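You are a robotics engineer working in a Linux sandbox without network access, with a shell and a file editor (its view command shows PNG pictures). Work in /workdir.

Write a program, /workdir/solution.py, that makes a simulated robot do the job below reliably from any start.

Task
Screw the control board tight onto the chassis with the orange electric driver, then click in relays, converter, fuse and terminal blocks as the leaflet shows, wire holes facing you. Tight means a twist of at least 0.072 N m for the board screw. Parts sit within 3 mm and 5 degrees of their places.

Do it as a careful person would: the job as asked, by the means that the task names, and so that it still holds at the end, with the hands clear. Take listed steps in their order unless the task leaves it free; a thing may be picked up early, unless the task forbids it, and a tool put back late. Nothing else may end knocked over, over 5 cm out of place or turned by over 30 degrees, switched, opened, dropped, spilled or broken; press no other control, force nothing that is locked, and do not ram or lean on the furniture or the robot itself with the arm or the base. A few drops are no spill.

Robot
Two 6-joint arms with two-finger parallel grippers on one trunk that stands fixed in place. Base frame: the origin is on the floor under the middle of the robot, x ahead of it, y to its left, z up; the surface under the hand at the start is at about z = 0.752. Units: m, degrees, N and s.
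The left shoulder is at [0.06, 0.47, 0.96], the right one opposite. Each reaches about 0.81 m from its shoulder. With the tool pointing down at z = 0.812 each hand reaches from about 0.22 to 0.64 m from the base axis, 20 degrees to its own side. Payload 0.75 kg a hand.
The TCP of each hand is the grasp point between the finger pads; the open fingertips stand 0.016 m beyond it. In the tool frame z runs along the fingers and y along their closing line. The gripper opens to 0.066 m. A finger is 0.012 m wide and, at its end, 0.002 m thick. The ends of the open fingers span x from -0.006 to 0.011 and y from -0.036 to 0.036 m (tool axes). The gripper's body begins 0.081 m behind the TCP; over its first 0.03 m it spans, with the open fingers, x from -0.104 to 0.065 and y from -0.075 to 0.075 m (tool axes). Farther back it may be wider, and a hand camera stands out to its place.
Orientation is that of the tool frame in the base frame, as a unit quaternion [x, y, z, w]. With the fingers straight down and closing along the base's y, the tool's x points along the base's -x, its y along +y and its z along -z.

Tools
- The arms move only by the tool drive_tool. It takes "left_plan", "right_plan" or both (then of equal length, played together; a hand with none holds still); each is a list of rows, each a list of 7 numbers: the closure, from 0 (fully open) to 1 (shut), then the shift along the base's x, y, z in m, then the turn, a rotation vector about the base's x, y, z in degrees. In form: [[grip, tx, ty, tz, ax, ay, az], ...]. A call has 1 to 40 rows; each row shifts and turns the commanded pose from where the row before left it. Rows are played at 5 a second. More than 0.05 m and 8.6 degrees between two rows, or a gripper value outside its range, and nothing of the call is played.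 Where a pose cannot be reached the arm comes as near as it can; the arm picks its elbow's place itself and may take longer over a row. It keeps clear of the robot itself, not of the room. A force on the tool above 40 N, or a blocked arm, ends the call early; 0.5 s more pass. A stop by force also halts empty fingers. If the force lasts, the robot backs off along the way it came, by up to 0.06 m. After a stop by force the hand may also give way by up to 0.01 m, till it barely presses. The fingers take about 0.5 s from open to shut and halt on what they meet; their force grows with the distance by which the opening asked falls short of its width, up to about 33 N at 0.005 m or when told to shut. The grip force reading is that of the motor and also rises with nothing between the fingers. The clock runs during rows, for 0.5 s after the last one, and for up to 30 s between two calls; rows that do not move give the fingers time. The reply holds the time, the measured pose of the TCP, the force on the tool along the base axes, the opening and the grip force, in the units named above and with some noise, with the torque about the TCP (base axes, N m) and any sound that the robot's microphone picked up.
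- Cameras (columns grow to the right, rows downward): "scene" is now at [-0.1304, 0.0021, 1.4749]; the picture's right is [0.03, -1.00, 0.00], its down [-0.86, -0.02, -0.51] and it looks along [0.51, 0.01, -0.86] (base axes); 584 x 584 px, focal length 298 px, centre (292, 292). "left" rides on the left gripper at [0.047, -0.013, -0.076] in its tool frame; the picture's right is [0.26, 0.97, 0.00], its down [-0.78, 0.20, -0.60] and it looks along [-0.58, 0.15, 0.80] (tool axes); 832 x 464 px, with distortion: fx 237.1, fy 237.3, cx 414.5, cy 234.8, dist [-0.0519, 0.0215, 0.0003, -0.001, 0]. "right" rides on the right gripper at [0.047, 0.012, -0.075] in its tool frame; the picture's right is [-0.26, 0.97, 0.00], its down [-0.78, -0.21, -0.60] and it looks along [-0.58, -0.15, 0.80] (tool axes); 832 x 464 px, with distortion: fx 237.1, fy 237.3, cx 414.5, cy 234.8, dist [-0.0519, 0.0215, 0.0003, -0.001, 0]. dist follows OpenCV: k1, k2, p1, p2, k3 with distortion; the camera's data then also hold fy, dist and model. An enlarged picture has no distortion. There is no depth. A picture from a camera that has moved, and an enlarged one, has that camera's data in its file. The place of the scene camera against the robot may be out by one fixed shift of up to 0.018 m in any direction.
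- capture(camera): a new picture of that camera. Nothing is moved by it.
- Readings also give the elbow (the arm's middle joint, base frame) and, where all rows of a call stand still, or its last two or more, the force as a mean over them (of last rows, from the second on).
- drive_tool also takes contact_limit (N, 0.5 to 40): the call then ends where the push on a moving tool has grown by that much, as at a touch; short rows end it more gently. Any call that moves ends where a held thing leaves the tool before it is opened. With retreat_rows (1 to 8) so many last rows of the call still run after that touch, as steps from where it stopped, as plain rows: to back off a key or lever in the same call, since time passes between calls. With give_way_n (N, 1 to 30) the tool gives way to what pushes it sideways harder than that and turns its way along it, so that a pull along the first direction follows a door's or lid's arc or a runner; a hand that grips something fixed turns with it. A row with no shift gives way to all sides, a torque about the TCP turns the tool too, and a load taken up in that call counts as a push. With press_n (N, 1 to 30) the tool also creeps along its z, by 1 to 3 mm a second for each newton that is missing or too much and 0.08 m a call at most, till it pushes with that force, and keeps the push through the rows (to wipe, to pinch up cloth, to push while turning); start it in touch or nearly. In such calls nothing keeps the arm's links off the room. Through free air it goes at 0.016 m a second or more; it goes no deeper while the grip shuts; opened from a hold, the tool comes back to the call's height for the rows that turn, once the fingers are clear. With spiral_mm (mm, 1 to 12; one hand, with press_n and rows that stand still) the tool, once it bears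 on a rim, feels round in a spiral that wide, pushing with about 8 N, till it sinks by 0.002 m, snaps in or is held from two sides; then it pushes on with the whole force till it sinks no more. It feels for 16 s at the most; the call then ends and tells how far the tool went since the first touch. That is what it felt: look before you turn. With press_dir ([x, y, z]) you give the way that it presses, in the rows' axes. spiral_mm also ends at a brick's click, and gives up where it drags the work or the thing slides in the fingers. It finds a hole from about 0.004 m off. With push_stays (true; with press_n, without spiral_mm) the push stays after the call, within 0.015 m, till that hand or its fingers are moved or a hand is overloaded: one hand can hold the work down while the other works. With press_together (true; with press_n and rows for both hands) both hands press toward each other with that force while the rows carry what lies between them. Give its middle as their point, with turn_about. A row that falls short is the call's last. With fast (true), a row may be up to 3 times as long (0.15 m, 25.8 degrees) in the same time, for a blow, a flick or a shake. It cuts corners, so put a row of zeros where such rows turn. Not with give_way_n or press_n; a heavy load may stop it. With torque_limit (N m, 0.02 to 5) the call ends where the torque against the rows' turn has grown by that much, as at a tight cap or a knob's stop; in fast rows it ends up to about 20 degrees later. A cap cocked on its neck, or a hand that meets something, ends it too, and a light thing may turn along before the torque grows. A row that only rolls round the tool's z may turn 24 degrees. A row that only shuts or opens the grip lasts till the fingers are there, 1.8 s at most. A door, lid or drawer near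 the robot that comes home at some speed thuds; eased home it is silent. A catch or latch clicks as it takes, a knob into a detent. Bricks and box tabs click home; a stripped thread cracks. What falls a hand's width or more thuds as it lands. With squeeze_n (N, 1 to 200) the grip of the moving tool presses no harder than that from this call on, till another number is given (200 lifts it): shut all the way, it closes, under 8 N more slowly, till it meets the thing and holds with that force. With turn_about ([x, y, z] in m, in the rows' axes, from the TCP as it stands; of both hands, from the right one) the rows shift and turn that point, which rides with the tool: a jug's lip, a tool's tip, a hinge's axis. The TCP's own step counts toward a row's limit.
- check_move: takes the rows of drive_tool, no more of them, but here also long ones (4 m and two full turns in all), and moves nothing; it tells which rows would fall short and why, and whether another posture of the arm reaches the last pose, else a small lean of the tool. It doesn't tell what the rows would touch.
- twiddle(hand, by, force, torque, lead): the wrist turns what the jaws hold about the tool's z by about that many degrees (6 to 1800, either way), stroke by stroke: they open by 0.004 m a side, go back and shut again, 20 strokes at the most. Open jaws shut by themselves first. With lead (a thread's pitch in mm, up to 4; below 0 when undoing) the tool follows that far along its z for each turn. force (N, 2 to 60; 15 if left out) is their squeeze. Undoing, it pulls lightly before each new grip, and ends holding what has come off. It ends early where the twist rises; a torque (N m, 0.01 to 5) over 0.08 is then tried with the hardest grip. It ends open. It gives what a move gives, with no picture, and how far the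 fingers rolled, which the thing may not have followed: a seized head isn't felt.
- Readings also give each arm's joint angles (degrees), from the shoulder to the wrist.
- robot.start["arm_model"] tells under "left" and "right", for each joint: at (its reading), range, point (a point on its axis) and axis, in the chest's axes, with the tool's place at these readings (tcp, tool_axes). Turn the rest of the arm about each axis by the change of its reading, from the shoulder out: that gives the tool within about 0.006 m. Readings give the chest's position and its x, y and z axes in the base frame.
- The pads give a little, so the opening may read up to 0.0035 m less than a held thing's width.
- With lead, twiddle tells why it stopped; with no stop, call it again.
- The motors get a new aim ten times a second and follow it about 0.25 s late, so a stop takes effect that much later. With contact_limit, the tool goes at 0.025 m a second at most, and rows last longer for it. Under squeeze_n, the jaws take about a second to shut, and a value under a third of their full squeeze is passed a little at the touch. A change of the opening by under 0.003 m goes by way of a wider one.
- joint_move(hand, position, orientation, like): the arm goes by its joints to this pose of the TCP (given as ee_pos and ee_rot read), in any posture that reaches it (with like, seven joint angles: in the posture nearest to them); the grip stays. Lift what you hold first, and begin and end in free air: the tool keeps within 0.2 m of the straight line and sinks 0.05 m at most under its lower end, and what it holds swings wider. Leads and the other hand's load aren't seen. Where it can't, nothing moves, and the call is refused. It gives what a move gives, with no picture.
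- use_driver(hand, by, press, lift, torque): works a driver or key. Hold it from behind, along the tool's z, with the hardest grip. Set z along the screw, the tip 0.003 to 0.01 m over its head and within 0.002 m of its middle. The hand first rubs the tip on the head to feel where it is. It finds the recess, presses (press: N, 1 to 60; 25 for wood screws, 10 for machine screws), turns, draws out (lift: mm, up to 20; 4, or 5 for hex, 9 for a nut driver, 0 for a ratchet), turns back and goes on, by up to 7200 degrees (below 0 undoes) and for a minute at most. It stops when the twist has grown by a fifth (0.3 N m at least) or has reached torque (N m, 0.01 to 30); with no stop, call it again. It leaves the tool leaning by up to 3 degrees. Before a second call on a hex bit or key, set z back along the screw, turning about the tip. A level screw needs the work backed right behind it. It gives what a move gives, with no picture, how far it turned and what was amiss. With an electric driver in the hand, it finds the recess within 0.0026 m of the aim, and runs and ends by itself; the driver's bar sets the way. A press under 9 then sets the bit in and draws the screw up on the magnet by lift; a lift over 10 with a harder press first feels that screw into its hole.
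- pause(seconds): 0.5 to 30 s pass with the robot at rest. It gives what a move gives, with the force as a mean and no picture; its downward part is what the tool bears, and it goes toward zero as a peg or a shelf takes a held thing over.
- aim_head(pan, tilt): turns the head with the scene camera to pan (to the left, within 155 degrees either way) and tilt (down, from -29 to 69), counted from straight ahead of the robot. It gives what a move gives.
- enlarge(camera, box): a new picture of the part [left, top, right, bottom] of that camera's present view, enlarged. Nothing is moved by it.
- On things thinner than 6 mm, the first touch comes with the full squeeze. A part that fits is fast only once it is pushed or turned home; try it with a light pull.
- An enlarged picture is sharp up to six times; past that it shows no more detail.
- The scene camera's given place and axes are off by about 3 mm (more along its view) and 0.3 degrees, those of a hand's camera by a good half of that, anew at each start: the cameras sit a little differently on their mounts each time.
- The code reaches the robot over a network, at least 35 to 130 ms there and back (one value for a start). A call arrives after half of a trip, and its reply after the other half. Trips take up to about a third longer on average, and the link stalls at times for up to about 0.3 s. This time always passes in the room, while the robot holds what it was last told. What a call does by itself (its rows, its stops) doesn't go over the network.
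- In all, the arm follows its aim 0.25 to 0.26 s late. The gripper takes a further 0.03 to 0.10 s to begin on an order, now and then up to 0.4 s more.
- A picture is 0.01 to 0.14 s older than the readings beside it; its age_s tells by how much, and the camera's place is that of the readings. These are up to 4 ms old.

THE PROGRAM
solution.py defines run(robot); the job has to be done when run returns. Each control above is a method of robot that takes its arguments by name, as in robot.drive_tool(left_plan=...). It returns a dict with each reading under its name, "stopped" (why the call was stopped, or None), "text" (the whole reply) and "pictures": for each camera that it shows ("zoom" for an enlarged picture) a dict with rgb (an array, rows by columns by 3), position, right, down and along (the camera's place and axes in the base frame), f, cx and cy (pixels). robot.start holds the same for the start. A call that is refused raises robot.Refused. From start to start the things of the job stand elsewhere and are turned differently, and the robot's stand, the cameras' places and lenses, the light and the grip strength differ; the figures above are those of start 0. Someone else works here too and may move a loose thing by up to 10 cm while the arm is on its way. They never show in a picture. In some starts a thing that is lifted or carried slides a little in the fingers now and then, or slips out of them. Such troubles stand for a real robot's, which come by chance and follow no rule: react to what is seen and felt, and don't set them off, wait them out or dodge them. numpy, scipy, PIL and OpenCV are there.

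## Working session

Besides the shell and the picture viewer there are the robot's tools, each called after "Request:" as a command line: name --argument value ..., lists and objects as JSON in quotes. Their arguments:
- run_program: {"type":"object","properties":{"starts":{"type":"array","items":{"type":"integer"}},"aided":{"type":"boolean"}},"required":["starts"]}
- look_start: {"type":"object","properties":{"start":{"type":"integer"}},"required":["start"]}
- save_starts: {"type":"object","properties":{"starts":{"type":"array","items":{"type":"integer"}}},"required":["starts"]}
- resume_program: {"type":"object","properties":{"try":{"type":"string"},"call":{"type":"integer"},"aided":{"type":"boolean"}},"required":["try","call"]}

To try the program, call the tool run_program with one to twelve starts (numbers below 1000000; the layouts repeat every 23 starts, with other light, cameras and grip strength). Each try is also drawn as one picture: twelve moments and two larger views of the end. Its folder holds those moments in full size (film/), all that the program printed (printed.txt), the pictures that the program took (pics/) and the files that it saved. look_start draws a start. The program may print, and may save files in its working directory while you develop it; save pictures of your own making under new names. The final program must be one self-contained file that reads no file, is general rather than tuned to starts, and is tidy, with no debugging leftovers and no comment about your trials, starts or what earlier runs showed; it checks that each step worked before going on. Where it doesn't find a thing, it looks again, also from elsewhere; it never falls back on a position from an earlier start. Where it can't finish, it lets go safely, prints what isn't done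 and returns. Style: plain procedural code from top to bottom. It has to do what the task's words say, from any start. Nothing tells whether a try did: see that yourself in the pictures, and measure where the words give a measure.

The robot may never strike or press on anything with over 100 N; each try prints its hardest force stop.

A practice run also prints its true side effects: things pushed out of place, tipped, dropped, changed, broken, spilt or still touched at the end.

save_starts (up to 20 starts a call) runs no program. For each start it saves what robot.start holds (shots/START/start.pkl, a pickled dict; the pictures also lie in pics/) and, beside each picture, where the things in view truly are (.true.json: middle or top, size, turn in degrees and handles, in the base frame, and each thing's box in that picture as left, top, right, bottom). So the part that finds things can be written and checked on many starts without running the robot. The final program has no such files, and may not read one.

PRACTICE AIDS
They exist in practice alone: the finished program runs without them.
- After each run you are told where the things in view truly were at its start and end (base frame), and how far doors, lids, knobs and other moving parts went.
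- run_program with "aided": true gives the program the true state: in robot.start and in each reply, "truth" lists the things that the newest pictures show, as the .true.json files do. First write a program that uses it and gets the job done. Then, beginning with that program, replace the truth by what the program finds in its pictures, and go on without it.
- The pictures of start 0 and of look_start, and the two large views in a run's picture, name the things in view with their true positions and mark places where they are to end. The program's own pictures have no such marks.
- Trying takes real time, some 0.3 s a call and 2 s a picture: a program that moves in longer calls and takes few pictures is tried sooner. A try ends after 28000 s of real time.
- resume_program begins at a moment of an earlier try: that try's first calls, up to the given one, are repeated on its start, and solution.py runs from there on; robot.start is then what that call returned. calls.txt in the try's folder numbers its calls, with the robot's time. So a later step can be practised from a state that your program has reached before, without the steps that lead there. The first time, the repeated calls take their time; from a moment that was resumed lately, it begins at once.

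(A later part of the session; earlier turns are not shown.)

```bash
cd /workdir && cat src/i_hand.py src/z_run.py
```

```text
# ------------------------------------------------------------------ taking and putting

def look_closely(job, arm, thing):
    """Find a thing anew from the hand's camera; returns the picture."""
    model, spot, blockers = thing["model"], middle_of(thing), blockers_for(job, [thing])
    room = around(spot, model["radius"] + 0.015)
    pictures = [hand_picture(job, arm, room), scene_picture(job, room)]
    start = search(pictures[:1], model, thing["frame"], spread((3, 3, 1), (0.5, 0.5, 3)), blockers, spot)
    best = judge(close_views(pictures, model, spot), model, start["frame"], blockers)
    note("close", thing["kind"], best["hits"], best["shown"], best["merit"], twist_between(thing["frame"], best["frame"], spot) / spread(1, 1))  # DEV
    if model["small"] and best["merit"] < 1.3:
        spots = [other for other in likely_spots(job, pictures[0], model, [thing]) if norm(other - spot) < 0.035]
        for other in [spot] + spots[:2]:
            found = match_near(job, pictures, model, other, blockers)
            note("  other", found["merit"], found["merit"] and twist_between(thing["frame"], found["frame"], spot) / spread(1, 1))  # DEV
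            if found["merit"] > best["merit"] + 0.12:
                best, thing["marks"] = found, np.zeros(2)
    for picture in pictures: sketch(job, picture, model, best["frame"], blockers)  # DEV
    if best["merit"] < 0.8:
        forget(job, thing)
        raise Trouble("the " + thing["kind"] + " isn't where it was seen")
    thing["frame"] = best["frame"]
    for picture in pictures if thing["kind"] in PARTS else ():
        read_marks(job, picture, thing)
    return pictures[0]


def find_front(job, thing):
    """Look at a terminal block's long sides till it is clear which one has the wire holes."""
    middle, blockers = middle_of(thing), blockers_for(job, [thing])
    for arm in sorted(job["arms"], key=lambda arm: norm(arm["shoulder"] - middle)):
        for front in (thing["frame"][:3, 0], -thing["frame"][:3, 0]):
            def suits(q):
                eye = (hand_frame(arm, q) @ arm["mount"])[:3, 3]
                return unit(eye - middle) @ front > 0.45 and sees(arm, q, around(middle + front * 0.007, 0.006), blockers)

            q = viewpoint(job, arm, middle, 0.18, (40, 52, 30), sorted(range(-135, 136, 15), key=abs), suits)
            if q is not None and thing["marks"][0] < 0.6:
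                travel(job, arm, q)
                look_closely(job, arm, thing)
    if thing["marks"][0] < 0.3:
        raise Trouble("the wire holes of the " + thing["kind"] + " aren't to be seen")


def close_on(job, arm, thing, grip, width):
    """Shut the fingers on the thing and check that they hold it."""
    set_opening(job, arm, 0)
    hold = inverse(hand_frame(arm)) @ thing["frame"]
    note("opening", arm["opening"] * 1000, width * 1000, twist_between(inverse(grip), hold, PAD) / spread(1, 1))  # DEV
    least = 0.008 if skew_of(thing["kind"], grip) > 6 else width - 0.006
    if not least < arm["opening"] < width + 0.002:
        set_opening(job, arm, opening_for(max(width, arm["opening"])))
        glide(job, arm, backed_off(thing["kind"], hand_frame(arm)), learn=False)
        raise Trouble("the fingers didn't close on the " + thing["kind"] + " as they should")
    arm["hold"] = nudged(inverse(grip), twist_between(inverse(grip), hold, PAD) * [1, 0, 1, 0, 1, 0], PAD)
    arm["load"], arm["width"] = thing, min(width, arm["opening"] + 0.002)


def take(job, plan):
    """Go to the thing, look at it, grip and lift it. Returns False, with an empty hand, if it lies otherwise than
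    the plan has it."""
    thing, arm, grip, kind = plan["thing"], plan["arm"], plan["grip"], plan["thing"]["kind"]
    planned = thing["frame"] @ grip
    near = joints_for(arm, planned)
    travel(job, arm, joints_for(arm, backed_off(kind, planned), near), opening_for(plan["width"]))
    make_room(job, arm, near)
    sight(job, arm)
    picture = look_closely(job, arm, thing)
    change = twist_between(planned, thing["frame"] @ grip)
    if norm(change[:3]) > 0.012 or norm(change[3:]) > np.radians(12):
        return False
    thing["tried"].append(planned)
    glide(job, arm, backed_off(kind, thing["frame"] @ grip, 0.4))
    model, point, blockers = thing["model"], carry(thing["frame"] @ grip, PAD), blockers_for(job, [thing])
    pictures = [picture, hand_picture(job, arm, around(middle_of(thing), model["radius"] + 0.005))]
    found = fit(pictures, model, thing["frame"], spread(2, (1, 1, 2)), (10, 7, 5, 3), blockers, point)
    last = fit(pictures[1:], model, found["frame"], spread(0.3, 0.3), (4, 3), blockers, point)
    note("near", found["hits"], found["share"], last["share"], twist_between(thing["frame"], found["frame"], point) / spread(1, 1))  # DEV
    sketch(job, pictures[1], model, last["frame"], blockers)  # DEV
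    if last["share"] < 0.2 and last["shown"] > 15:
        return False
    thing["frame"] = last["frame"]
    if thing["home"] is None:
        thing["home"] = thing["frame"]
    if point[2] - lowest_point(model, thing["frame"]) < 0.009:
        settle(job, arm, shifted(thing["frame"] @ grip, Z * 0.004), 1.3 * MM)
        push(job, arm, thing["frame"] @ grip, 0.3)
    else:
        settle(job, arm, thing["frame"] @ grip, 1.3 * MM)
    close_on(job, arm, thing, grip, plan["width"])
    glide(job, arm, shifted(thing["frame"] @ grip, Z * (0.08 if kind == "driver" else 0.035)), learn=False)
    if skew_of(kind, grip) >= 6:
        measure_load(job, arm)
    return True


def make_room(job, arm, q):
    """Send the other arm away if it is close to this posture."""
    other = other_arm(job, arm)
    if not other["load"] and clearance(arm, q, present_shape(arm), packed(arm_solids(other))) < 0.02:
        park(job, other)


def load_frame(arm):
    return hand_frame(arm) @ arm["hold"]


def hand_for(arm, frame, above=0.0):
    """The hand's frame that has its load at this frame, or so much above it."""
    return shifted(frame, Z * above) @ inverse(arm["hold"])


def load_views(job, arm, cameras, point, reach):
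    """Pictures of this part of the load from the head and from these arms' cameras, all in the hand's frame."""
    point = carry(load_frame(arm), point)
    room = around(point, reach)
    pictures = [scene_picture(job, room)]
    pictures += [hand_picture(job, each, room, 700 if each is arm else 1100) for each in cameras if each]
    to_hand = inverse(hand_frame(arm))
    views = [dict(picture, frame=to_hand @ picture["frame"]) for picture in pinned(job, pictures, point)]
    return views, placed(blockers_for(job, [arm["load"]]), to_hand)


def measure_load(job, arm, watcher=None):
    """See how the load truly sits in the hand; returns its frame."""
    thing, model, hold = arm["load"], arm["load"]["model"], arm["hold"]
    views, blockers = load_views(job, arm, (watcher, arm), model["middle"], model["radius"] + 0.008)
    if thing["kind"] in PARTS:
        views = close_views(views, model, carry(hold, model["middle"]))
    swing = min(0.02 / model["radius"], 1) ** 0.5
    found = search(views, model, hold, spread((1.2, 0.8, 1.2), np.array([2, 3, 2]) * swing), blockers, PAD)
    if found["share"] < 0.7:
        others = [search(views, model, hold, spread((4, 0.8, 4), (1, 14 * swing, 1)), blockers, PAD, 6)]
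        others += [search(views, model, hold @ upright(0 * Z, yaw), spread(2, 4), blockers, PAD)
                   for yaw in (-50, -32, -15, 15, 32, 50) if thing["kind"] in PARTS]
        other = max(others, key=lambda each: each["hits"])
        found = other if other["hits"] > 1.2 * found["hits"] + 3 else found
    note("load", found["hits"], found["share"], twist_between(arm["hold"], found["frame"], PAD) / spread(1, 1), "tip", (found["frame"] - arm["hold"])[:3, 3] * 1000)  # DEV
    for view in views: sketch(job, view, model, found["frame"], blockers)  # DEV
    if found["hits"] > 10 and found["share"] > 0.3:
        arm["hold"] = found["frame"]
    return load_frame(arm)


def measure_tip(job, arm, watcher):
    """Make sure of where the driver's tip is, from close by."""
    model, hold = arm["load"]["model"], arm["hold"]
    views, blockers = load_views(job, arm, [watcher], Z * 0.015, 0.03)
    found = fit(views, model, hold, spread(1, 0.2), (12, 8, 6, 4, 3), blockers)
    note("tip", found["hits"], found["share"], (found["frame"] - arm["hold"])[:3, 3] * 1000)  # DEV
    for view in views: sketch(job, view, model, found["frame"], blockers)  # DEV
    if found["share"] > 0.5:
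        arm["hold"] = found["frame"]


def watch(job, arm, hand, point):
    """Bring the other hand's camera to bear on the point at which this one will work; returns that arm or None."""
    other, kind = other_arm(job, arm), arm["load"]["kind"]
    postures = [joints_for(arm, frame, arm["q"]) for frame in (hand, backed_off(kind, hand))]
    busy = [box for q in postures if q is not None for box in arm_solids(arm, q)]
    blockers = blockers_for(job, [arm["load"]]) + placed(gripper_solids(arm), hand)
    shape, points = hand_shape(other, 0.066), around(point + Z * 0.008, 0.006)

    def suits(q):
        return clearance(other, q, shape, packed(busy)) > 0.025 and sees(other, q, points, blockers)

    eye = (hand_frame(other) @ other["mount"])[:3, 3]
    if norm(eye - point) > 0.27 or unit(eye - point)[2] > 0.7 or other["opening"] < 0.06 or not suits(other["q"]):
        q = viewpoint(job, other, point, 0.2, (30, 40, 22, 52), suits=suits)
        if q is None:
            park(job, other)
            return None
        travel(job, other, q)
        sight(job, other)
    return other


def seat_for_load(room, arm, seats):
    """The effort of the easiest of these frames for the load as it sits in the hand, and that frame."""
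    for spare in mm(4, 9):
        cost, seat = best_seat(room, arm, inverse(arm["hold"]), arm["width"], [shifted(s, Z * spare) for s in seats])
        if cost < OUT_OF_REACH:
            break
    return cost, shifted(seat, -Z * spare)


def bring_over(job, arm, seats, depth=0.0, watched=True):
    """Carry the load to just over the easiest of the seats, which lie so deep under their mouth, and measure it there.
    Returns that seat and the arm that looks on."""
    thing = arm["load"]
    room, grip = room_for(job, thing), inverse(arm["hold"])
    cost, seat = seat_for_load(room, arm, seats)
    if cost >= OUT_OF_REACH:
        postures = [(joints_for(arm, seat @ grip), seat) for seat in seats]
        _, seat = min([(q, seat) for q, seat in postures if q is not None
                       and clearance(arm, q, hand_shape(arm, arm["opening"]), room["obstacles"]) > -3 * MM],
                      key=lambda entry: strain(entry[0]), default=(None, None))
    q = None if seat is None else joints_for(arm, hand_for(arm, seat, depth + 0.022), joints_for(arm, seat @ grip))
    if q is None:
        raise Trouble("the " + thing["kind"] + " doesn't sit well in the hand")
    travel(job, arm, q)
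    watcher = watch(job, arm, seat @ grip, seat[:3, 3] + Z * depth) if watched else None
    if not thing["model"]["small"]:
        sight(job, arm)
        measure_load(job, arm, watcher)
    glide(job, arm, hand_for(arm, seat, depth + 0.008))
    sight(job, arm)
    before = load_frame(arm)
    if norm(twist_between(before, measure_load(job, arm, watcher)) / spread(3, 5)) > 1:
        glide(job, arm, hand_for(arm, seat, depth + 0.008))
        measure_load(job, arm, watcher)
    return seat, watcher


def feel_in(job, arm, watcher, mouth, slack):
    """Dab the load at a hole, each time where that most likely is, till it sinks in."""
    steps = np.arange(-3, 3.01, 0.2) * MM
    offsets = np.array([(x, y, 0) for x in steps for y in steps])
    apart = norm(offsets[:, None] - offsets)
    chance = (1 + (norm(offsets) / MM) ** 2) ** -2.0
    for dab in range(18):
        target = shifted(mouth, offsets[(np.exp(-apart ** 2 / (slack ** 2 + 0.5 * MM ** 2)) @ chance).argmax()])
        if dab % 3 == 2:
            glide(job, arm, hand_for(arm, target, 0.007))
            measure_load(job, arm, watcher)
        settle(job, arm, hand_for(arm, target, 0.003), 1.5 * MM)
        push(job, arm, hand_for(arm, target, -1.5 * MM), 1.2)
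        tip = (load_frame(arm) - mouth)[:3, 3]
        note("dab", dab, (target - mouth)[:2, 3] * 1000, tip * 1000)  # DEV
        if tip[2] < -1.0 * MM:
            push(job, arm, hand_for(arm, shifted(mouth, tip * [0.5, 0.5, 0]), -4 * MM), 1.5)
            note("deeper", (load_frame(arm) - mouth)[:3, 3] * 1000)  # DEV
            if (load_frame(arm) - mouth)[2, 3] < -2.3 * MM:
                return
        chance *= 1 - 0.8 * np.exp(-(norm((offsets - tip)[:, :2]) / slack) ** 2)
    raise Trouble("the " + arm["load"]["kind"] + " doesn't go in")


def stir_in(job, arm, watcher, mouth):
    """Bear down on a socket with the part and stir, till it sinks in."""
    for x, y in ((0, 0), (0, 0), (1.5, 0), (-1.5, 0), (0, 1.5), (0, -1.5)):
        target = shifted(mouth, mm(x, y, 0))
        settle(job, arm, hand_for(arm, target, 0.004), 1.5 * MM)
        push(job, arm, hand_for(arm, target, -2.5 * MM), 6, 2, 3.5 * MM)
        note("stir", x, y, (load_frame(arm) - mouth)[:3, 3] * 1000)  # DEV
        if (load_frame(arm) - mouth)[2, 3] < -1.8 * MM or has_clicked(job):
            return
        glide(job, arm, hand_for(arm, mouth, 0.008), learn=False)
        measure_load(job, arm, watcher)
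    raise Trouble("the " + arm["load"]["kind"] + " doesn't go in")


def has_clicked(job):
    """Whether a part has been heard to snap in, and not to pop out again."""
    return job["heard"].rfind("snap") > job["heard"].rfind("pop")


def let_go(job, arm, wide=True):
    """Open the fingers and draw the hand back; returns what it held."""
    thing, hand = arm["load"], hand_frame(arm)
    thing["frame"], arm["load"] = load_frame(arm), None
    set_opening(job, arm, opening_for(arm["width"], wide))
    ways_out = [backed_off(thing["kind"], hand), shifted(hand, -0.05 * hand[:3, 2]), backed_off(thing["kind"], hand, 0.5)]
    reachable = [frame for frame in ways_out if line_joints(arm, arm["q"], frame)]
    glide(job, arm, (reachable + ways_out)[0], 0.07, learn=False)
    return thing


def put_down(job, arm, frames):
    seat, _ = bring_over(job, arm, frames, watched=False)
    make_room(job, arm, arm["q"])
    push(job, arm, hand_for(arm, seat, -MM), 0.8, 2)
    if (load_frame(arm) - seat)[2, 3] > 6 * MM:
        job["bare"][norm(bench_grid(4 * MM, seat[2, 3]) - seat[:3, 3]) < 0.03] = 0
        raise Trouble("the " + arm["load"]["kind"] + " doesn't come down to the bench there")
    let_go(job, arm)["tried"] = []


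def way_in_hand(arm):
    return {"cost": 0, "thing": arm["load"], "arm": arm, "grip": inverse(arm["hold"]), "width": arm["width"], "stop": None}


def fetch(job, kind, seats):
    """Get a loose thing of this kind into a hand that can bring it to one of the seats; returns that arm."""
    for _ in range(7):
        if not loose_things(job, kind):
            hunt(job, kind)
        things = loose_things(job, kind)
        if "terminal" in kind and things[0]["marks"][0] < 0.6:
            find_front(job, things[0])
        plan = plan_fetch(job, [ways_to_take(job, thing) for thing in things], seats)
        if plan is None:
            for thing in things:
                forget(job, thing)
            raise Trouble("no hand can get at the " + kind)
        if take(job, plan):
            if skew_of(kind, plan["grip"]) >= 6:
                plan = plan_fetch(job, [[way_in_hand(plan["arm"])]], seats)
            if plan is None:
                break
            if plan["stop"] is None:
                return plan["arm"]
            put_down(job, plan["arm"], [plan["stop"]])
    raise Trouble("the " + kind + " doesn't come into a hand the right way")


# ------------------------------------------------------------------ the job

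def new_job(robot):
    start = robot.start
    job = {"robot": robot, "arms": [new_arm("left", 1, start), new_arm("right", -1, start)], "gains": None,
           "heard": "", "misses": [], "lost at": {}}
    take_readings(job, start)
    for arm in job["arms"]:
        shot = start["pictures"][arm["name"]]
        arm["view"] = as_picture(shot, given_frame(shot))
        arm["mount"] = arm["given mount"] = inverse(chain(arm, arm["q"])[0]) @ given_frame(shot)
        arm["aim"] = arm["q"] - lag(arm, arm["q"], 0)
        arm["park"] = joints_for(arm, pointing(arm, arm["shoulder"] + [0.2, 0.14 * arm["side"], 0.13], 10))
    lowest = min(hand_frame(arm)[2, 3] for arm in job["arms"])
    unseen = {"solids": [solid(0 * Z, (3, 3, min(lowest - 0.05, 0.98)))]}
    counts = {"screw": 4, "blue relay": 2, "yellow relay": 2}
    job["things"] = [new_thing("bench", np.eye(4), unseen)]
    job["things"] += [new_thing(kind) for kind in MODELS for _ in range(counts.get(kind, 1))]
    return job


def look_round(job):
    """Move the arms out of the way and find the things on the bench."""
    for arm in job["arms"]:
        park(job, arm)
    for pan, tilt in ((0, 50), (8, 44), (-8, 56)):
        job["robot"].aim_head(pan=pan, tilt=tilt)
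        shot = job["robot"].capture(camera="scene")["pictures"]["scene"]
        job["scene"] = as_picture(shot, given_frame(shot))
        job["tiles"] = bench_tiles(job["scene"])
        bench = {"solids": [solid(0 * Z, (3, 3, MAT)), solid(0 * Z, (2 * DECK_FRONT, 1.3, DECK_TOP))]}
        job["things"] = [new_thing("bench", np.eye(4), bench)] + [new_thing(old["kind"]) for old in job["things"][1:]]
        survey(job)
        if all(loose_things(job, kind) for kind in ("chassis", "holder")):
            return
    raise Trouble("the chassis or the driver's holder isn't to be seen")


def calibrate(job, arm):
    """Learn how the hand truly lies against its readings, by looking at the chassis from several sides."""
    point = things_of(job, "chassis")[0]["frame"][:3, 3] + Y * 0.03 * arm["side"]
    park(job, other_arm(job, arm))
    mounted, sightings = False, 0
    for slope, spin, reach in ((60, 0, 0.26), (45, 45, 0.22), (45, -45, 0.22), (75, 0, 0.2), (40, 0, 0.3),
                               (50, 25, 0.26), (50, -25, 0.26), (35, 10, 0.2)):
        q = viewpoint(job, arm, point, reach, (slope, slope - 15), (spin,)) if sightings < 4 else None
        if q is not None:
            travel(job, arm, q)
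            fingers = carry(hand_frame(arm), around(Z * 0.005, 0.05))
            mounted = mounted or learn_mount(arm, [hand_picture(job, arm), hand_picture(job, arm, fingers)])
            sightings += mounted and sight(job, arm)
    if sightings < 2:
        raise Trouble("the " + arm["name"] + " hand's camera doesn't make out the chassis")


def put_away(job, arm):
    """Put what the hand holds in a safe place."""
    thing = arm["load"]
    if thing["kind"] == "driver":
        return_driver(job)
    elif thing["kind"] == "board":
        put_down(job, arm, [thing["home"]])
    else:
        measure_load(job, arm)
        room = room_for(job, thing)
        sides = [stops for stops in stops_for(job, thing) if stops and seat_for_load(room, arm, stops)[0] < OUT_OF_REACH]
        put_down(job, arm, (sides + [[thing["home"]]])[0])


def lift_clear(job, arm):
    """Raise a hand that is close to the things on the bench."""
    for _ in range(3):
        goal = shifted(hand_frame(arm), Z * 0.028)
        if clearance(arm, arm["q"], present_shape(arm), obstacles_for(job)) < 0.012 and line_joints(arm, arm["q"], goal):
            glide(job, arm, goal, learn=False)


def tidy_up(job):
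    """After a step has gone wrong: empty the hands and look at the bench anew."""
    for arm in job["arms"]:
        lift_clear(job, arm)
    for arm in job["arms"]:
        if arm["load"]:
            put_away(job, arm)
    if "tiles" in job:
        survey(job)


def attempt(job, name, step, *details):
    """Do a step, and again from a fresh look if it goes wrong; tells whether it is done."""
    for tries in range(6):
        try:
            if tries:
                tidy_up(job)
            step(job, *details)
            return True
        except Exception as trouble:
            print("While trying to", name + ":", trouble)
            if not isinstance(trouble, Trouble): import traceback; traceback.print_exc(file=sys.stdout)  # DEV
            save(job, "trouble")  # DEV
    return False


def set_down_here(job, arm):
    """Lower the load till it touches whatever is under it, and let go."""
    height = lowest_point(arm["load"]["model"], load_frame(arm)) - MAT
    glide(job, arm, shifted(hand_frame(arm), -Z * height), 0.02, learn=False, contact_limit=8)
    let_go(job, arm)


def stand_down(job):
    """Leave both hands empty and clear of the work."""
    for unload in (put_away, put_away, set_down_here):
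        for arm in sorted(job["arms"], key=lambda arm: not arm["load"]):
            try:
                lift_clear(job, arm)
                if arm["load"]:
                    unload(job, arm)
                park(job, arm)
            except Exception as trouble:
                print("While clearing the", arm["name"], "hand:", trouble)


def steps_of(job):
    steps = [("find the things", look_round)]
    steps += [("calibrate the " + arm["name"] + " hand", calibrate, arm) for arm in job["arms"][::-1]]
    steps += [("fetch out what is hard to reach", fetch_out), ("seat the board", seat_board)]
    steps += [(f"set a screw at {hole}", set_screw, hole) for hole in SCREW_HOLES]
    steps += [(f"tighten the screw at {hole}", tighten, hole) for hole in SCREW_HOLES[::-1]]
    steps += [("put the driver back", return_driver)]
    return steps + [(f"click in the {kind} at {x, y}", click_in, kind, x, y) for kind, x, y in SOCKETS]


def run(robot):
    job = new_job(robot)
    steps = steps_of(job)
    while steps and attempt(job, *steps[0]):
        steps.pop(0)
    stand_down(job)
    print("Not done: " + "; ".join(step[0] for step in steps) if steps else "The control unit is put together.")
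```

```bash
cd /workdir && cat src/j_steps.py
```

```text
# ------------------------------------------------------------------ the steps of the job

def ring_is_whole(picture, frame):
    """Whether the white ring round the screw hole at this frame shows all round."""
    pixels = project(picture, carry(frame, circle_edges(0 * Z, 4 * MM, "white", 36)[:, AT]))
    return np.all(sample(picture["free"], pixels) > 250) and np.ptp(tone(sample(picture["rgb"], pixels))[:, 0]) < 0.35


def see_seated(job, thing, seat, sigma):
    """Look at a thing that the hand has just left; returns how far it lies from its seat, as a twist."""
    model, blockers = thing["model"], blockers_for(job, [thing])
    point = carry(seat, model["middle"])
    room = around(point, model["radius"] + 0.008)
    near = [arm for arm in job["arms"] if norm(hand_frame(arm)[:3, 3] - point) < 0.3]
    pictures = pinned(job, [scene_picture(job, room)] + [hand_picture(job, arm, room, 900) for arm in near], point)
    if thing["kind"] in PARTS:
        pictures = close_views(pictures, model, point)
    found = search(pictures, model, seat, sigma, blockers, point)
    note("seated", thing["kind"], found["hits"], found["share"], twist_between(seat, found["frame"], point) / spread(1, 1))  # DEV
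    for picture in pictures: sketch(job, picture, model, found["frame"], blockers)  # DEV
    for picture in pictures if thing["kind"] == "screw" else (): note("ring", ring_is_whole(picture, shifted(seat, Z * 0.011)))  # DEV
    mirrors = thing["kind"] == "screw" and not any(ring_is_whole(each, shifted(seat, Z * 0.011)) for each in pictures)
    if found["share"] < (0.15 if mirrors else 0.33):
        thing["frame"], job["lost at"][thing["kind"]] = None, point
        raise Trouble("the " + thing["kind"] + " isn't where the hand left it")
    thing["frame"] = found["frame"]
    return twist_between(seat, found["frame"], point)


def on_board(job, x, y, z):
    """A frame on the board as it sits, or will sit, on the chassis."""
    board = things_of(job, "board")[0]
    frame = board["frame"] if board["seat"] else things_of(job, "chassis")[0]["frame"] @ pose(mm(0, 0, 19.8))
    return frame @ pose(mm(x, y, z))


def all_round(frame, step):
    return [frame @ upright(0 * Z, yaw) for yaw in range(0, 360, step)]


def seats_at(job, kind, place):
    """The frames that a screw or part may have at a place on the board when the hand lets go of it."""
    if kind == "screw":
        return all_round(on_board(job, *place, -7), 30)
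    return all_round(on_board(job, *place, SOCKET_FLOOR), 360 if "terminal" in kind else 180)


def put_aside(job, thing, board):
    """Move a small thing to a place from which it can go to the board later."""
    kind, ways = thing["kind"], ways_to_take(job, thing)
    places = SCREW_HOLES[2:] if kind == "screw" else [(x, y) for other, x, y in SOCKETS if other == kind]
    if ways and take(job, ways[0]):
        note("plan", kind, middle_of(thing), "early cost", ways[0]["cost"], "pitch", 180 - lean_of(ways[0]["grip"]), "skew", skew_of(kind, ways[0]["grip"]))  # DEV
        plan = plan_with_stop(job, room_for(job, thing, board), [way_in_hand(ways[0]["arm"])],
                              [seat for place in places for seat in seats_at(job, kind, place)])
        if plan is None:
            raise Trouble("there is no room for the " + kind)
        put_down(job, plan["arm"], [plan["stop"]])


def least_cost(job, thing, extra=(), without=()):
    """How hard a thing is to take with these solids added to the bench and these things gone from it."""
    ways = ways_to_take(dict(job, things=standing(job, without)), thing, extra)
    return ways[0]["cost"] if ways else OUT_OF_REACH


def fetch_out(job):
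    """Put aside those screws and parts that the board would cut off from the hands, and what is in their way."""
    board = placed(MODELS["board"]["solids"], on_board(job, 0, 0, 0))
    parts = [box for kind, x, y in SOCKETS for box in placed(MODELS[kind]["solids"], seats_at(job, kind, (x, y))[0])]
    for kind in HANDLED:
        look_about(job, kind, len(things_of(job, kind)))
    for _ in range(8):
        small = [thing for kind in ("screw", *PARTS) for thing in loose_things(job, kind)]
        to_move = []
        for i, thing in enumerate(small):
            earlier = [other for other in small[:i] if other["kind"].split()[-1] != thing["kind"].split()[-1]]
            later = least_cost(job, thing, board + ([] if thing["kind"] == "screw" else parts), earlier)
            now = least_cost(job, thing) if later > 4 else later
            if now < later - 1:
                to_move.append(thing)
            elif later >= OUT_OF_REACH:
                to_move += [other for other in small if 0 < norm(middle_of(other) - middle_of(thing)) < 0.14
                            and least_cost(job, thing, without=[other]) < OUT_OF_REACH][:1]
        if not to_move:
            return
        put_aside(job, to_move[0], board)


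def seat_board(job):
    seat = on_board(job, 0, 0, 0)
    arm = fetch(job, "board", [seat])
    seat, watcher = bring_over(job, arm, [seat], 0.008)
    for _ in range(5):
        settle(job, arm, hand_for(arm, seat, 0.012), MM)
        push(job, arm, hand_for(arm, seat), 2, 2)
        if norm(twist_between(seat, measure_load(job, arm, watcher)) / spread(2, 1.2)) < 1:
            break
        glide(job, arm, hand_for(arm, seat, 0.016), learn=False)
        measure_load(job, arm, watcher)
    else:
        raise Trouble("the board doesn't go over its pins")
    board = let_go(job, arm)
    if norm(see_seated(job, board, seat, spread(1.5, 1)) / spread(1.6, 1)) > 1:
        raise Trouble("the board doesn't lie flat on its posts")
    board["seat"] = "chassis"


def set_screw(job, hole):
    """Stand a screw in a hole of the board."""
    seats = seats_at(job, "screw", hole)
    arm = fetch(job, "screw", seats)
    seat, watcher = bring_over(job, arm, seats, 0.007)
    for _ in range(3):
        feel_in(job, arm, watcher, shifted(seat, Z * 0.007), 0.6 * MM)
        push(job, arm, hand_for(arm, seat), 0.5)
        if (load_frame(arm) - seat)[2, 3] < 2.5 * MM:
            break
    else:
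        raise Trouble("the screw doesn't go down its hole")
    screw = let_go(job, arm)
    miss = see_seated(job, screw, shifted(seat, -Z * 4 * MM), spread((0.7, 0.7, 2), 2))
    if norm(miss[:2]) > 2 * MM or miss[2] > 7 * MM:
        raise Trouble("the screw doesn't stand in its hole")
    screw["seat"] = hole


def driver_seats(job, hole):
    return all_round(on_board(job, *hole, 3), 10)


def take_driver(job, tasks):
    """Take the driver by the grip that suits most of the tasks, each of which is a list of seats."""
    for _ in range(4):
        if not loose_things(job, "driver"):
            hunt(job, "driver")
        driver = things_of(job, "driver")[0]
        room = room_for(job, driver)

        def onward(way):
            efforts = np.array([best_seat(room, way["arm"], way["grip"], way["width"], seats)[0] for seats in tasks])
            height = 0.195 if efforts.max() > 6 else 0.165
            return np.minimum(efforts, 8).sum() + abs(carry(way["grip"], PAD)[2] - height) / 0.03

        plan = cheapest(ways_to_take(job, driver), onward)
        if plan is None:
            break
        note("driver plan", plan["arm"]["name"], plan["cost"], carry(plan["grip"], PAD), 180 - lean_of(plan["grip"]), [round(best_seat(room, plan["arm"], plan["grip"], plan["width"], seats)[0], 1) for seats in tasks])  # DEV
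        if take(job, plan):
            return plan["arm"]
    raise Trouble("no hand can get at the driver")


def plan_hand_over(job, giver, seats):
    """Where the driver is held out, and the other hand's grip on it that reaches one of the seats."""
    taker, driver, width = other_arm(job, giver), giver["load"], giver["width"]
    room, best = room_for(job, driver), None
    ways = [{"cost": best_seat(room, taker, grip, width, seats)[0], "grip": grip} for grip, _ in grips_for("driver", np.eye(4))]
    ways.sort(key=lambda way: way["cost"])
    for x in (0.28, 0.36, 0.44):
        for place in all_round(pose((x, 0, MAT + 0.07)), 15):
            giving = effort(room, giver, hand_for(giver, place), 0.066)
            if giving < (best["cost"] if best else OUT_OF_REACH):
                solids = arm_solids(dict(giver, opening=0.066), joints_for(giver, hand_for(giver, place)))
                beside = room_for(job, driver, [(centre, half + 5 * MM) for centre, half in solids])
                way = cheapest(ways, lambda way: giving + effort(beside, taker, place @ way["grip"], 0.066),
                               best["cost"] if best else OUT_OF_REACH)
                best = dict(way, place=place) if way else best
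    if best is None:
        raise Trouble("the hands can't pass the driver on")
    note("hand over", best["cost"], best["place"][:3, 3], yaw_of(best["place"]), carry(best["grip"], PAD), best["grip"][:3, 2])  # DEV
    return best["place"], best["grip"]


def hand_over(job, giver, seats):
    taker, driver = other_arm(job, giver), giver["load"]
    place, grip = plan_hand_over(job, giver, seats)
    park(job, taker)
    travel(job, giver, joints_for(giver, hand_for(giver, place)))
    measure_load(job, giver)
    settle(job, giver, hand_for(giver, place), 2 * MM)
    travel(job, taker, joints_for(taker, backed_off("driver", place @ grip), joints_for(taker, place @ grip)))
    sight(job, taker)
    picture = hand_picture(job, taker, around(carry(place, driver["model"]["middle"]), 0.09))
    found = search([picture], driver["model"], load_frame(giver), spread(2, 0.7), centre=carry(place @ grip, PAD))
    note("offered", found["hits"], found["share"], twist_between(load_frame(giver), found["frame"], carry(place @ grip, PAD)) / spread(1, 1))  # DEV
    sketch(job, picture, driver["model"], found["frame"])  # DEV
    driver["frame"] = found["frame"] if found["share"] > 0.5 else load_frame(giver)
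    settle(job, taker, driver["frame"] @ grip, 1.5 * MM)
    close_on(job, taker, driver, grip, giver["width"])
    let_go(job, giver)
    park(job, giver)
    measure_load(job, taker)
    return taker


def driver_hand(job, tasks):
    """The arm that holds the driver so that it reaches the first of the tasks."""
    arm = next((arm for arm in job["arms"] if arm["load"]), None) or take_driver(job, tasks)
    room = room_for(job, arm["load"])
    if best_seat(room, arm, inverse(arm["hold"]), arm["width"], tasks[0])[0] > 9:
        arm = hand_over(job, arm, tasks[0])
    return arm


def drive(job, arm, seat):
    """Press the driver on the screw, which makes it run, till the screw is down, has twisted back and sinks no more.
    Returns that twist, or 0."""
    board = seat[2, 3] - 0.003
    push(job, arm, hand_for(arm, seat, 2.5 * MM), 3, 0)
    heights, twists = [load_frame(arm)[2, 3] - board], [0.0]
    for count in range(28):
        reply = push(job, arm, hand_for(arm, seat, heights[-1] - 3.3 * MM), 7, 0)
        heights.append(load_frame(arm)[2, 3] - board)
        twists.append(reply[arm["name"] + "_ft_torque"][2])
        note("drive", heights[-1] * 1000, reply[arm["name"] + "_ft_torque"])  # DEV
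        twist = max(twists[-5:-1]) - np.clip(np.median(twists), 0, 0.07)
        if count > 1 and twist > 0.13 and heights[-1] < 2.3 * MM and heights[-3] - heights[-1] < 0.4 * MM:
            return twist
        if count > 4 and heights[-7] - heights[-1] < 0.5 * MM or heights[-1] < -2 * MM:
            break
    return 0.0


def tighten(job, hole):
    if not any(screw["seat"] == hole for screw in things_of(job, "screw")):
        set_screw(job, hole)
    screws = [screw for screw in things_of(job, "screw") if screw["seat"] and not screw["tight"]]
    screws.sort(key=lambda screw: screw["seat"] != hole)
    tasks = [driver_seats(job, screw["seat"]) for screw in screws]
    arm = driver_hand(job, tasks)
    seat, watcher = bring_over(job, arm, tasks[0], 0.007)
    for _ in range(4):
        measure_tip(job, arm, watcher)
        settle(job, arm, hand_for(arm, seat, 0.009), MM)
        twist = drive(job, arm, seat)
        glide(job, arm, shifted(hand_frame(arm), Z * 0.016), learn=False)
        if twist:
            print("The screw at", hole, "is tight: it twists back with", round(twist, 2), "N m.")
            screws[0]["tight"], screws[0]["frame"] = True, on_board(job, *hole, -16)
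            return
        measure_load(job, arm, watcher)
        glide(job, arm, hand_for(arm, seat, 0.013))
    ring = on_board(job, *hole, 0)
    if ring_is_whole(pinned(job, [scene_picture(job, around(ring[:3, 3], 0.02))], ring[:3, 3])[0], ring):
        screws[0]["seat"], screws[0]["frame"], job["lost at"]["screw"] = None, None, ring[:3, 3]
    raise Trouble("the screw doesn't get tight")


def return_driver(job):
    driver = things_of(job, "driver")[0]
    home = driver["home"]
    if loose_things(job, "driver") and norm(twist_between(home, driver["frame"]) / spread(15, 28)) < 1:
        return
    seats = [upright(carry(home, Z * 0.05) - Z * 0.05, yaw_of(home) + yaw) for yaw in (0, 10, -10, 20, -20)]
    arm = driver_hand(job, [seats])
    seat, _ = bring_over(job, arm, seats, 0.064, watched=False)
    for _ in range(3):
        feel_in(job, arm, None, shifted(seat, Z * 0.061), 1.5 * MM)
        push(job, arm, hand_for(arm, seat, 0.05), 1.5)
        if (load_frame(arm) - seat)[2, 3] < 0.053:
            break
        glide(job, arm, hand_for(arm, seat, 0.074), learn=False)
        measure_load(job, arm)
    else:
        raise Trouble("the driver doesn't go down its holder")
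    glide(job, arm, hand_for(arm, seat, -MM), learn=False)
    if norm(see_seated(job, let_go(job, arm), seat, spread(3, 1.5)) / spread(15, 15)) > 1:
        raise Trouble("the driver doesn't stand in its holder")


def press_home(job, arm, seat):
    """Push the part down its socket harder and harder till it clicks; tells whether it did."""
    for force, stir in ((11, 0), (14, 2.5), (19, 0), (24, 2.5)):
        push(job, arm, hand_for(arm, seat), force, 2, stir * MM)
        if has_clicked(job):
            break
    push(job, arm, hand_for(arm, seat), 2)
    return has_clicked(job)


def grip_higher(job, arm, depth):
    """Take a new grip on a part that stands in its socket, if the fingers would come down on the rim."""
    part, hand = arm["load"], hand_frame(arm)
    rise = depth + 4 * MM - carry(inverse(arm["hold"]), finger_outline(arm["opening"], [0]))[..., 2].min()
    if rise > 2 * MM:
        part["frame"], arm["load"] = load_frame(arm), None
        set_opening(job, arm, opening_for(arm["width"], False))
        settle(job, arm, shifted(hand, Z * rise), MM)
        close_on(job, arm, part, inverse(part["frame"]) @ shifted(hand, Z * rise), arm["width"])
    return rise > 2 * MM


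def click_in(job, kind, x, y):
    seats = seats_at(job, kind, (x, y))
    depth = (PARTS[kind][2] - SOCKET_FLOOR) * MM
    arm = fetch(job, kind, seats)
    seat, watcher = bring_over(job, arm, seats, depth)
    job["heard"] = ""
    for _ in range(3):
        stir_in(job, arm, watcher, shifted(seat, Z * depth))
        if press_home(job, arm, seat) or grip_higher(job, arm, depth) and press_home(job, arm, seat):
            break
        glide(job, arm, hand_for(arm, seat, depth + 0.008), learn=False)
        measure_load(job, arm, watcher)
    else:
        raise Trouble("the " + kind + " doesn't click in")
    part = let_go(job, arm, False)
    if norm(see_seated(job, part, seat, spread(1, 2)) / spread(2, 4)) > 1 or not has_clicked(job):
        raise Trouble("the " + kind + " doesn't sit home")
    part["seat"], part["frame"] = (x, y), seat
```

```bash
cd /workdir && cat src/h_plan.py
```

```text
# ------------------------------------------------------------------ choosing grips

PAD = mm(3.4, 0, 11)        # where the pads bear on a thing, in the tool frame
OUT_OF_REACH = 100.0


def grip_frame(point, spin, pitch):
    return pose(point, turn(Z, spin) @ turn(Y, 180 - pitch)) @ pose(-PAD)


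def lowest_point(model, frame):
    return min(corners(box)[:, 2].min() for box in placed(model["solids"], frame))


def from_above(hand):
    """Whether the fingers point down well enough, and close about level."""
    return hand[2, 2] < -0.48 and abs(hand[2, 1]) < 0.2


def ground_under(job, thing):
    """The height of what a thing lies on."""
    point = middle_of(thing)
    return max([MAT] + [centre[2, 3] + half[2] for centre, half in solids_of(standing(job, [thing]))
                        if centre[2, 3] + half[2] < point[2] + 3 * MM
                        and np.all(np.abs(carry(inverse(centre), point))[:2] < half[:2])])


def grips_for(kind, frame, ground=MAT):
    """The ways to hold a thing that lies at frame: the tool frame in the thing's frame, and the width held."""
    spins, pitches = range(0, 360, 90), np.arange(-180, 180, 7.5)
    if kind == "driver":
        grips = [(grip_frame(mm(0, 0, height), spin, pitch), 0.042)
                 for height in (135, 165, 195) for spin in spins for pitch in (45, 55, 65, 75, 85, 95)]
        return [grip for grip in grips if lean_of(frame) < 20 or from_above(frame @ grip[0])]
    if kind == "board":
        point, widths, pitches = mm(-2, 0, 19), (34.4, 27), np.arange(-57, 58, 3)
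    elif kind == "screw":
        point, widths, spins = mm(0, 0, 17.3), (9, 9), range(0, 360, 30)
    else:
        _, size, socket = PARTS[kind]
        point, widths = mm(0, 0, min(max(socket + 9, size[2] - 12), size[2] - 3.5)), (size[1], size[0])
    tips, grips = finger_outline(0, [0]).reshape(-1, 3), []
    for spin in spins:
        for pitch in pitches:
            grip = grip_frame(point if abs(pitch) < 70 or kind == "screw" else MODELS[kind]["middle"], spin, pitch)
            if from_above(frame @ grip):
                rise = max(ground + 1.2 * MM - carry(frame @ grip, tips)[:, 2].min(), 0)
                grips.append((shifted(grip, frame[2, :3] * rise), widths[spin % 180 == 90] * MM))
    return grips


def skew_grips(thing):
    """Grips near the top of a small thing from any side, for one that is hard to reach: the fingers turn it as they
    close, or hold it askew."""
    frame, screw = thing["frame"], thing["kind"] == "screw"
    points = corners(solids_of([thing])[0])
    top = carry(frame, mm(0, 0, 20.6)) if screw else np.r_[points.mean(0)[:2], points[:, 2].max() - 4 * MM]
    level = frame[:2, np.abs(frame[2, :3]).argmin()]
    grips = []
    for spin in np.arange(0, 360, 10) + np.degrees(np.arctan2(level[1], level[0])):
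        width = 9 * MM if screw else np.ptp(points @ turn(Z, spin)[:, 1])
        grips += [(inverse(frame) @ grip_frame(top, spin, pitch), width) for pitch in (0, 15, *range(27, 61, 3))]
    return [] if screw and lean_of(frame) > 25 else grips


def skew_of(kind, grip):
    """By how many degrees a grip misses being square to a part's faces."""
    return np.degrees(np.arccos(min(np.abs(grip[:3, 1]).max(), 1))) if kind in PARTS else 0


def opening_for(width, wide=True):
    """How far the fingers open to take a thing of that width, or to leave it in a narrow place."""
    return min(width + (0.024 if width > 0.041 else 0.012 if wide else 0.005), 0.066)


def backed_off(kind, hand, share=1.0):
    """Where the hand waits before it grips, and after it has let go."""
    return shifted(hand, share * (-0.07 * hand[:3, 2] if kind == "driver" else 0.055 * unit(Z - hand[:3, 2])))


def strain(q):
    """How poorly an arm works in a posture: stretched out, folded up, the wrist straight or wound up."""
    beyond = np.maximum([(q[1] - 64) / 4, (60 - q[2]) / 22, (q[2] - 140) / 15, (30 - abs(q[4])) / 10], 0)
    return beyond @ beyond + (q[3] / 110) ** 4 + (q[5] / 160) ** 4


def crowding(hand):
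    """How much a hand at this frame crowds the robot's own body, which the arm won't do."""
    axis = hand[:3, 3] - np.outer(np.linspace(0, HAND, 9), hand[:3, 2])
    return max((0.06 - norm(np.maximum(axis[:, ::2] - [DECK_FRONT, DECK_TOP], 0)).min()) / 0.006, 0) ** 2


def room_for(job, thing, extra=()):
    """What effort() needs to know, and its memory."""
    return {"kind": thing["kind"], "obstacles": packed(solids_of(standing(job, [thing])) + list(extra)), "known": {}}


def effort(room, arm, hand, opening):
    """How hard it is for the arm to work with its hand at this frame."""
    key = arm["name"], opening, (hand.round(4) + 0.0).tobytes()
    if key not in room["known"]:
        room["known"][key] = OUT_OF_REACH
        postures = [joints_for(arm, hand, spare=1)]
        for frame in (backed_off(room["kind"], hand), shifted(hand, Z * (0.08 if room["kind"] == "driver" else 0.04))):
            postures.append(None if postures[-1] is None else joints_for(arm, frame, postures[0], 0.3))
        if postures[-1] is not None and np.ptp(postures, axis=0).max() < 50:
            shape = hand_shape(arm, opening)
            free = min(clearance(arm, q, shape, room["obstacles"]) - spare for q, spare in zip(postures, mm(0, 6)))
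            if free > 0.5 * MM:
                narrow = max(1.5 - free / (4 * MM), 0) ** 2 + crowding(hand)
                room["known"][key] = strain(postures[0]) + narrow + 1 + hand[2, 2]
    return room["known"][key]


def best_seat(room, arm, grip, width, seats):
    """The effort of the easiest of these frames for a thing held by this grip, and that frame."""
    efforts = [effort(room, arm, seat @ grip, opening_for(width, False)) for seat in seats]
    return min(efforts), seats[np.argmin(efforts)]


def ways_to_take(job, thing, extra=()):
    """Each arm and grip that can take the thing as it lies, the easiest first."""
    kind, frame, small, ways = thing["kind"], thing["frame"], thing["model"]["small"], []
    room = room_for(job, thing, [*extra, *([] if small else solids_of([thing]))])
    square = grips_for(kind, frame, ground_under(job, thing))
    for grips, drawback in ((square, 0), (skew_grips(thing) if small else [], 2)):
        for grip, width in [] if any(way["cost"] < 3 for way in ways) else grips:
            for arm in job["arms"]:
                cost = effort(room, arm, frame @ grip, opening_for(width))
                if cost < OUT_OF_REACH:
                    failures = sum(norm(twist_between(frame @ grip, tried)[3:]) < 0.45 for tried in thing["tried"])
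                    ways.append({"cost": cost + drawback + skew_of(kind, grip) / 15 + failures, "thing": thing,
                                 "arm": arm, "grip": grip, "width": width, "stop": None})
    return sorted(ways, key=lambda way: way["cost"])


def cheapest(ways, onward, limit=OUT_OF_REACH):
    """The way for which its own cost and onward(way) are least together, or None; ways are sorted by cost."""
    best = None
    for way in ways:
        if way["cost"] >= limit:
            break
        cost = way["cost"] + onward(way)
        if cost < limit:
            best, limit = dict(way, cost=cost), cost
    return best


def free_spots(job):
    """A few bare places on the mat that both hands reach as well as may be."""
    grid = bench_grid(4 * MM, MAT)
    free = cv2.distanceTransform(job["bare"] * job["bench"], cv2.DIST_L2, 5) * 4 * MM
    for thing in standing(job):
        if thing["kind"] in HANDLED and thing["model"]["small"]:
            free = np.minimum(free, norm((grid - middle_of(thing))[..., :2]) - thing["model"]["radius"])
    far = np.max([norm((grid - arm["shoulder"])[..., :2]) for arm in job["arms"]], 0)
    far += 3 * np.maximum(DECK_FRONT + 0.14 - grid[..., 0], 0)
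    drawback, spots = np.where(free > 0.03, far - 3 * np.minimum(free, 0.05), np.inf), []
    while len(spots) < 7 and drawback.min() < np.inf:
        spots.append(grid.reshape(-1, 3)[drawback.argmin()])
        drawback[norm(grid - spots[-1]) < 0.07] = np.inf
    return spots


def stops_for(job, thing):
    """Frames on the bare mat at which a small thing can be put down for a while: one list for each side that it can
    lie on, upright first."""
    if thing["kind"] == "screw":
        sides = [np.eye(3)] + [thing["frame"][:3, :3]] * int(lean_of(thing["frame"]) > 45)
    else:
        sides = [np.eye(3), *(turn(axis, 90) for axis in (X, -X, Y, -Y)), turn(X, 180)]
    stops, spots = [], free_spots(job)
    for side in sides:
        lying = pose(rotation=side) @ pose(-thing["model"]["middle"])
        lying = shifted(lying, -Z * lowest_point(thing["model"], lying))
        stops.append([upright(spot, yaw) @ lying for spot in spots for yaw in range(0, 360, 30)])
    return stops


def plan_with_stop(job, room, ways, seats):
    """The best way to put a thing down so that a new grip, or the other hand, takes it nearer to its seat."""
    thing, best = ways[0]["thing"], None
    for stops in filter(None, stops_for(job, thing)):
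        finishes = [{"cost": best_seat(room, arm, grip, width, seats)[0], "arm": arm, "grip": grip, "width": width}
                    for grip, width in grips_for(thing["kind"], stops[0]) for arm in job["arms"]]
        finishes.sort(key=lambda way: way["cost"])
        able = [way for way in ways if from_above(stops[0] @ way["grip"])]
        for stop in stops if able else ():
            def there(way):
                return effort(room, way["arm"], shifted(stop, Z * 0.003) @ way["grip"], opening_for(way["width"]))

            finish = cheapest(finishes, there, best["cost"] if best else 20)
            onward = finish["cost"] if finish else 26 + lean_of(stop) / 15 - 2 * norm(twist_between(thing["frame"], stop))
            way = cheapest(able, there, (best["cost"] if best else OUT_OF_REACH) - onward)
            best = dict(way, cost=way["cost"] + onward, stop=stop) if way else best
        if best and best["cost"] < 20:
            break
    return best


def plan_fetch(job, choices, seats):
    """The best of the ways, which come as one list for each thing, to get a thing to one of the seats; it may have
    to be put down on the way; None if there is none. A skew grip is planned no further than the taking."""
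    plans, choices = [], sorted(filter(None, choices), key=lambda ways: ways[0]["cost"])
    for ways in choices:
        room = room_for(job, ways[0]["thing"])
        square = [way for way in ways if skew_of(room["kind"], way["grip"]) < 6]
        plans.append(cheapest(square, lambda way: best_seat(room, way["arm"], way["grip"], way["width"], seats)[0]))
        plans += [dict(way, cost=way["cost"] + 6) for way in ways[:1]
                  if skew_of(room["kind"], way["grip"]) >= 6 and not way["arm"]["load"]]
    if choices and not any(plan and plan["cost"] < 7 for plan in plans):
        ways = [way for way in choices[0] if skew_of(room["kind"], way["grip"]) < 6 or way["arm"]["load"]]
        plans.append(plan_with_stop(job, room_for(job, choices[0][0]["thing"]), ways, seats) if ways else None)
    best = min(filter(None, plans), key=lambda plan: plan["cost"] + 3 * (plan["stop"] is not None), default=None)
    if best: note("plan", best["thing"]["kind"], middle_of(best["thing"]), best["arm"]["name"], "cost", best["cost"], "pitch", 180 - lean_of(best["thing"]["frame"] @ best["grip"]), "width", best["width"], "skew", skew_of(best["thing"]["kind"], best["grip"]), "stop", None if best["stop"] is None else (best["stop"][:3, 3], lean_of(best["stop"])))  # DEV
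    return best
```

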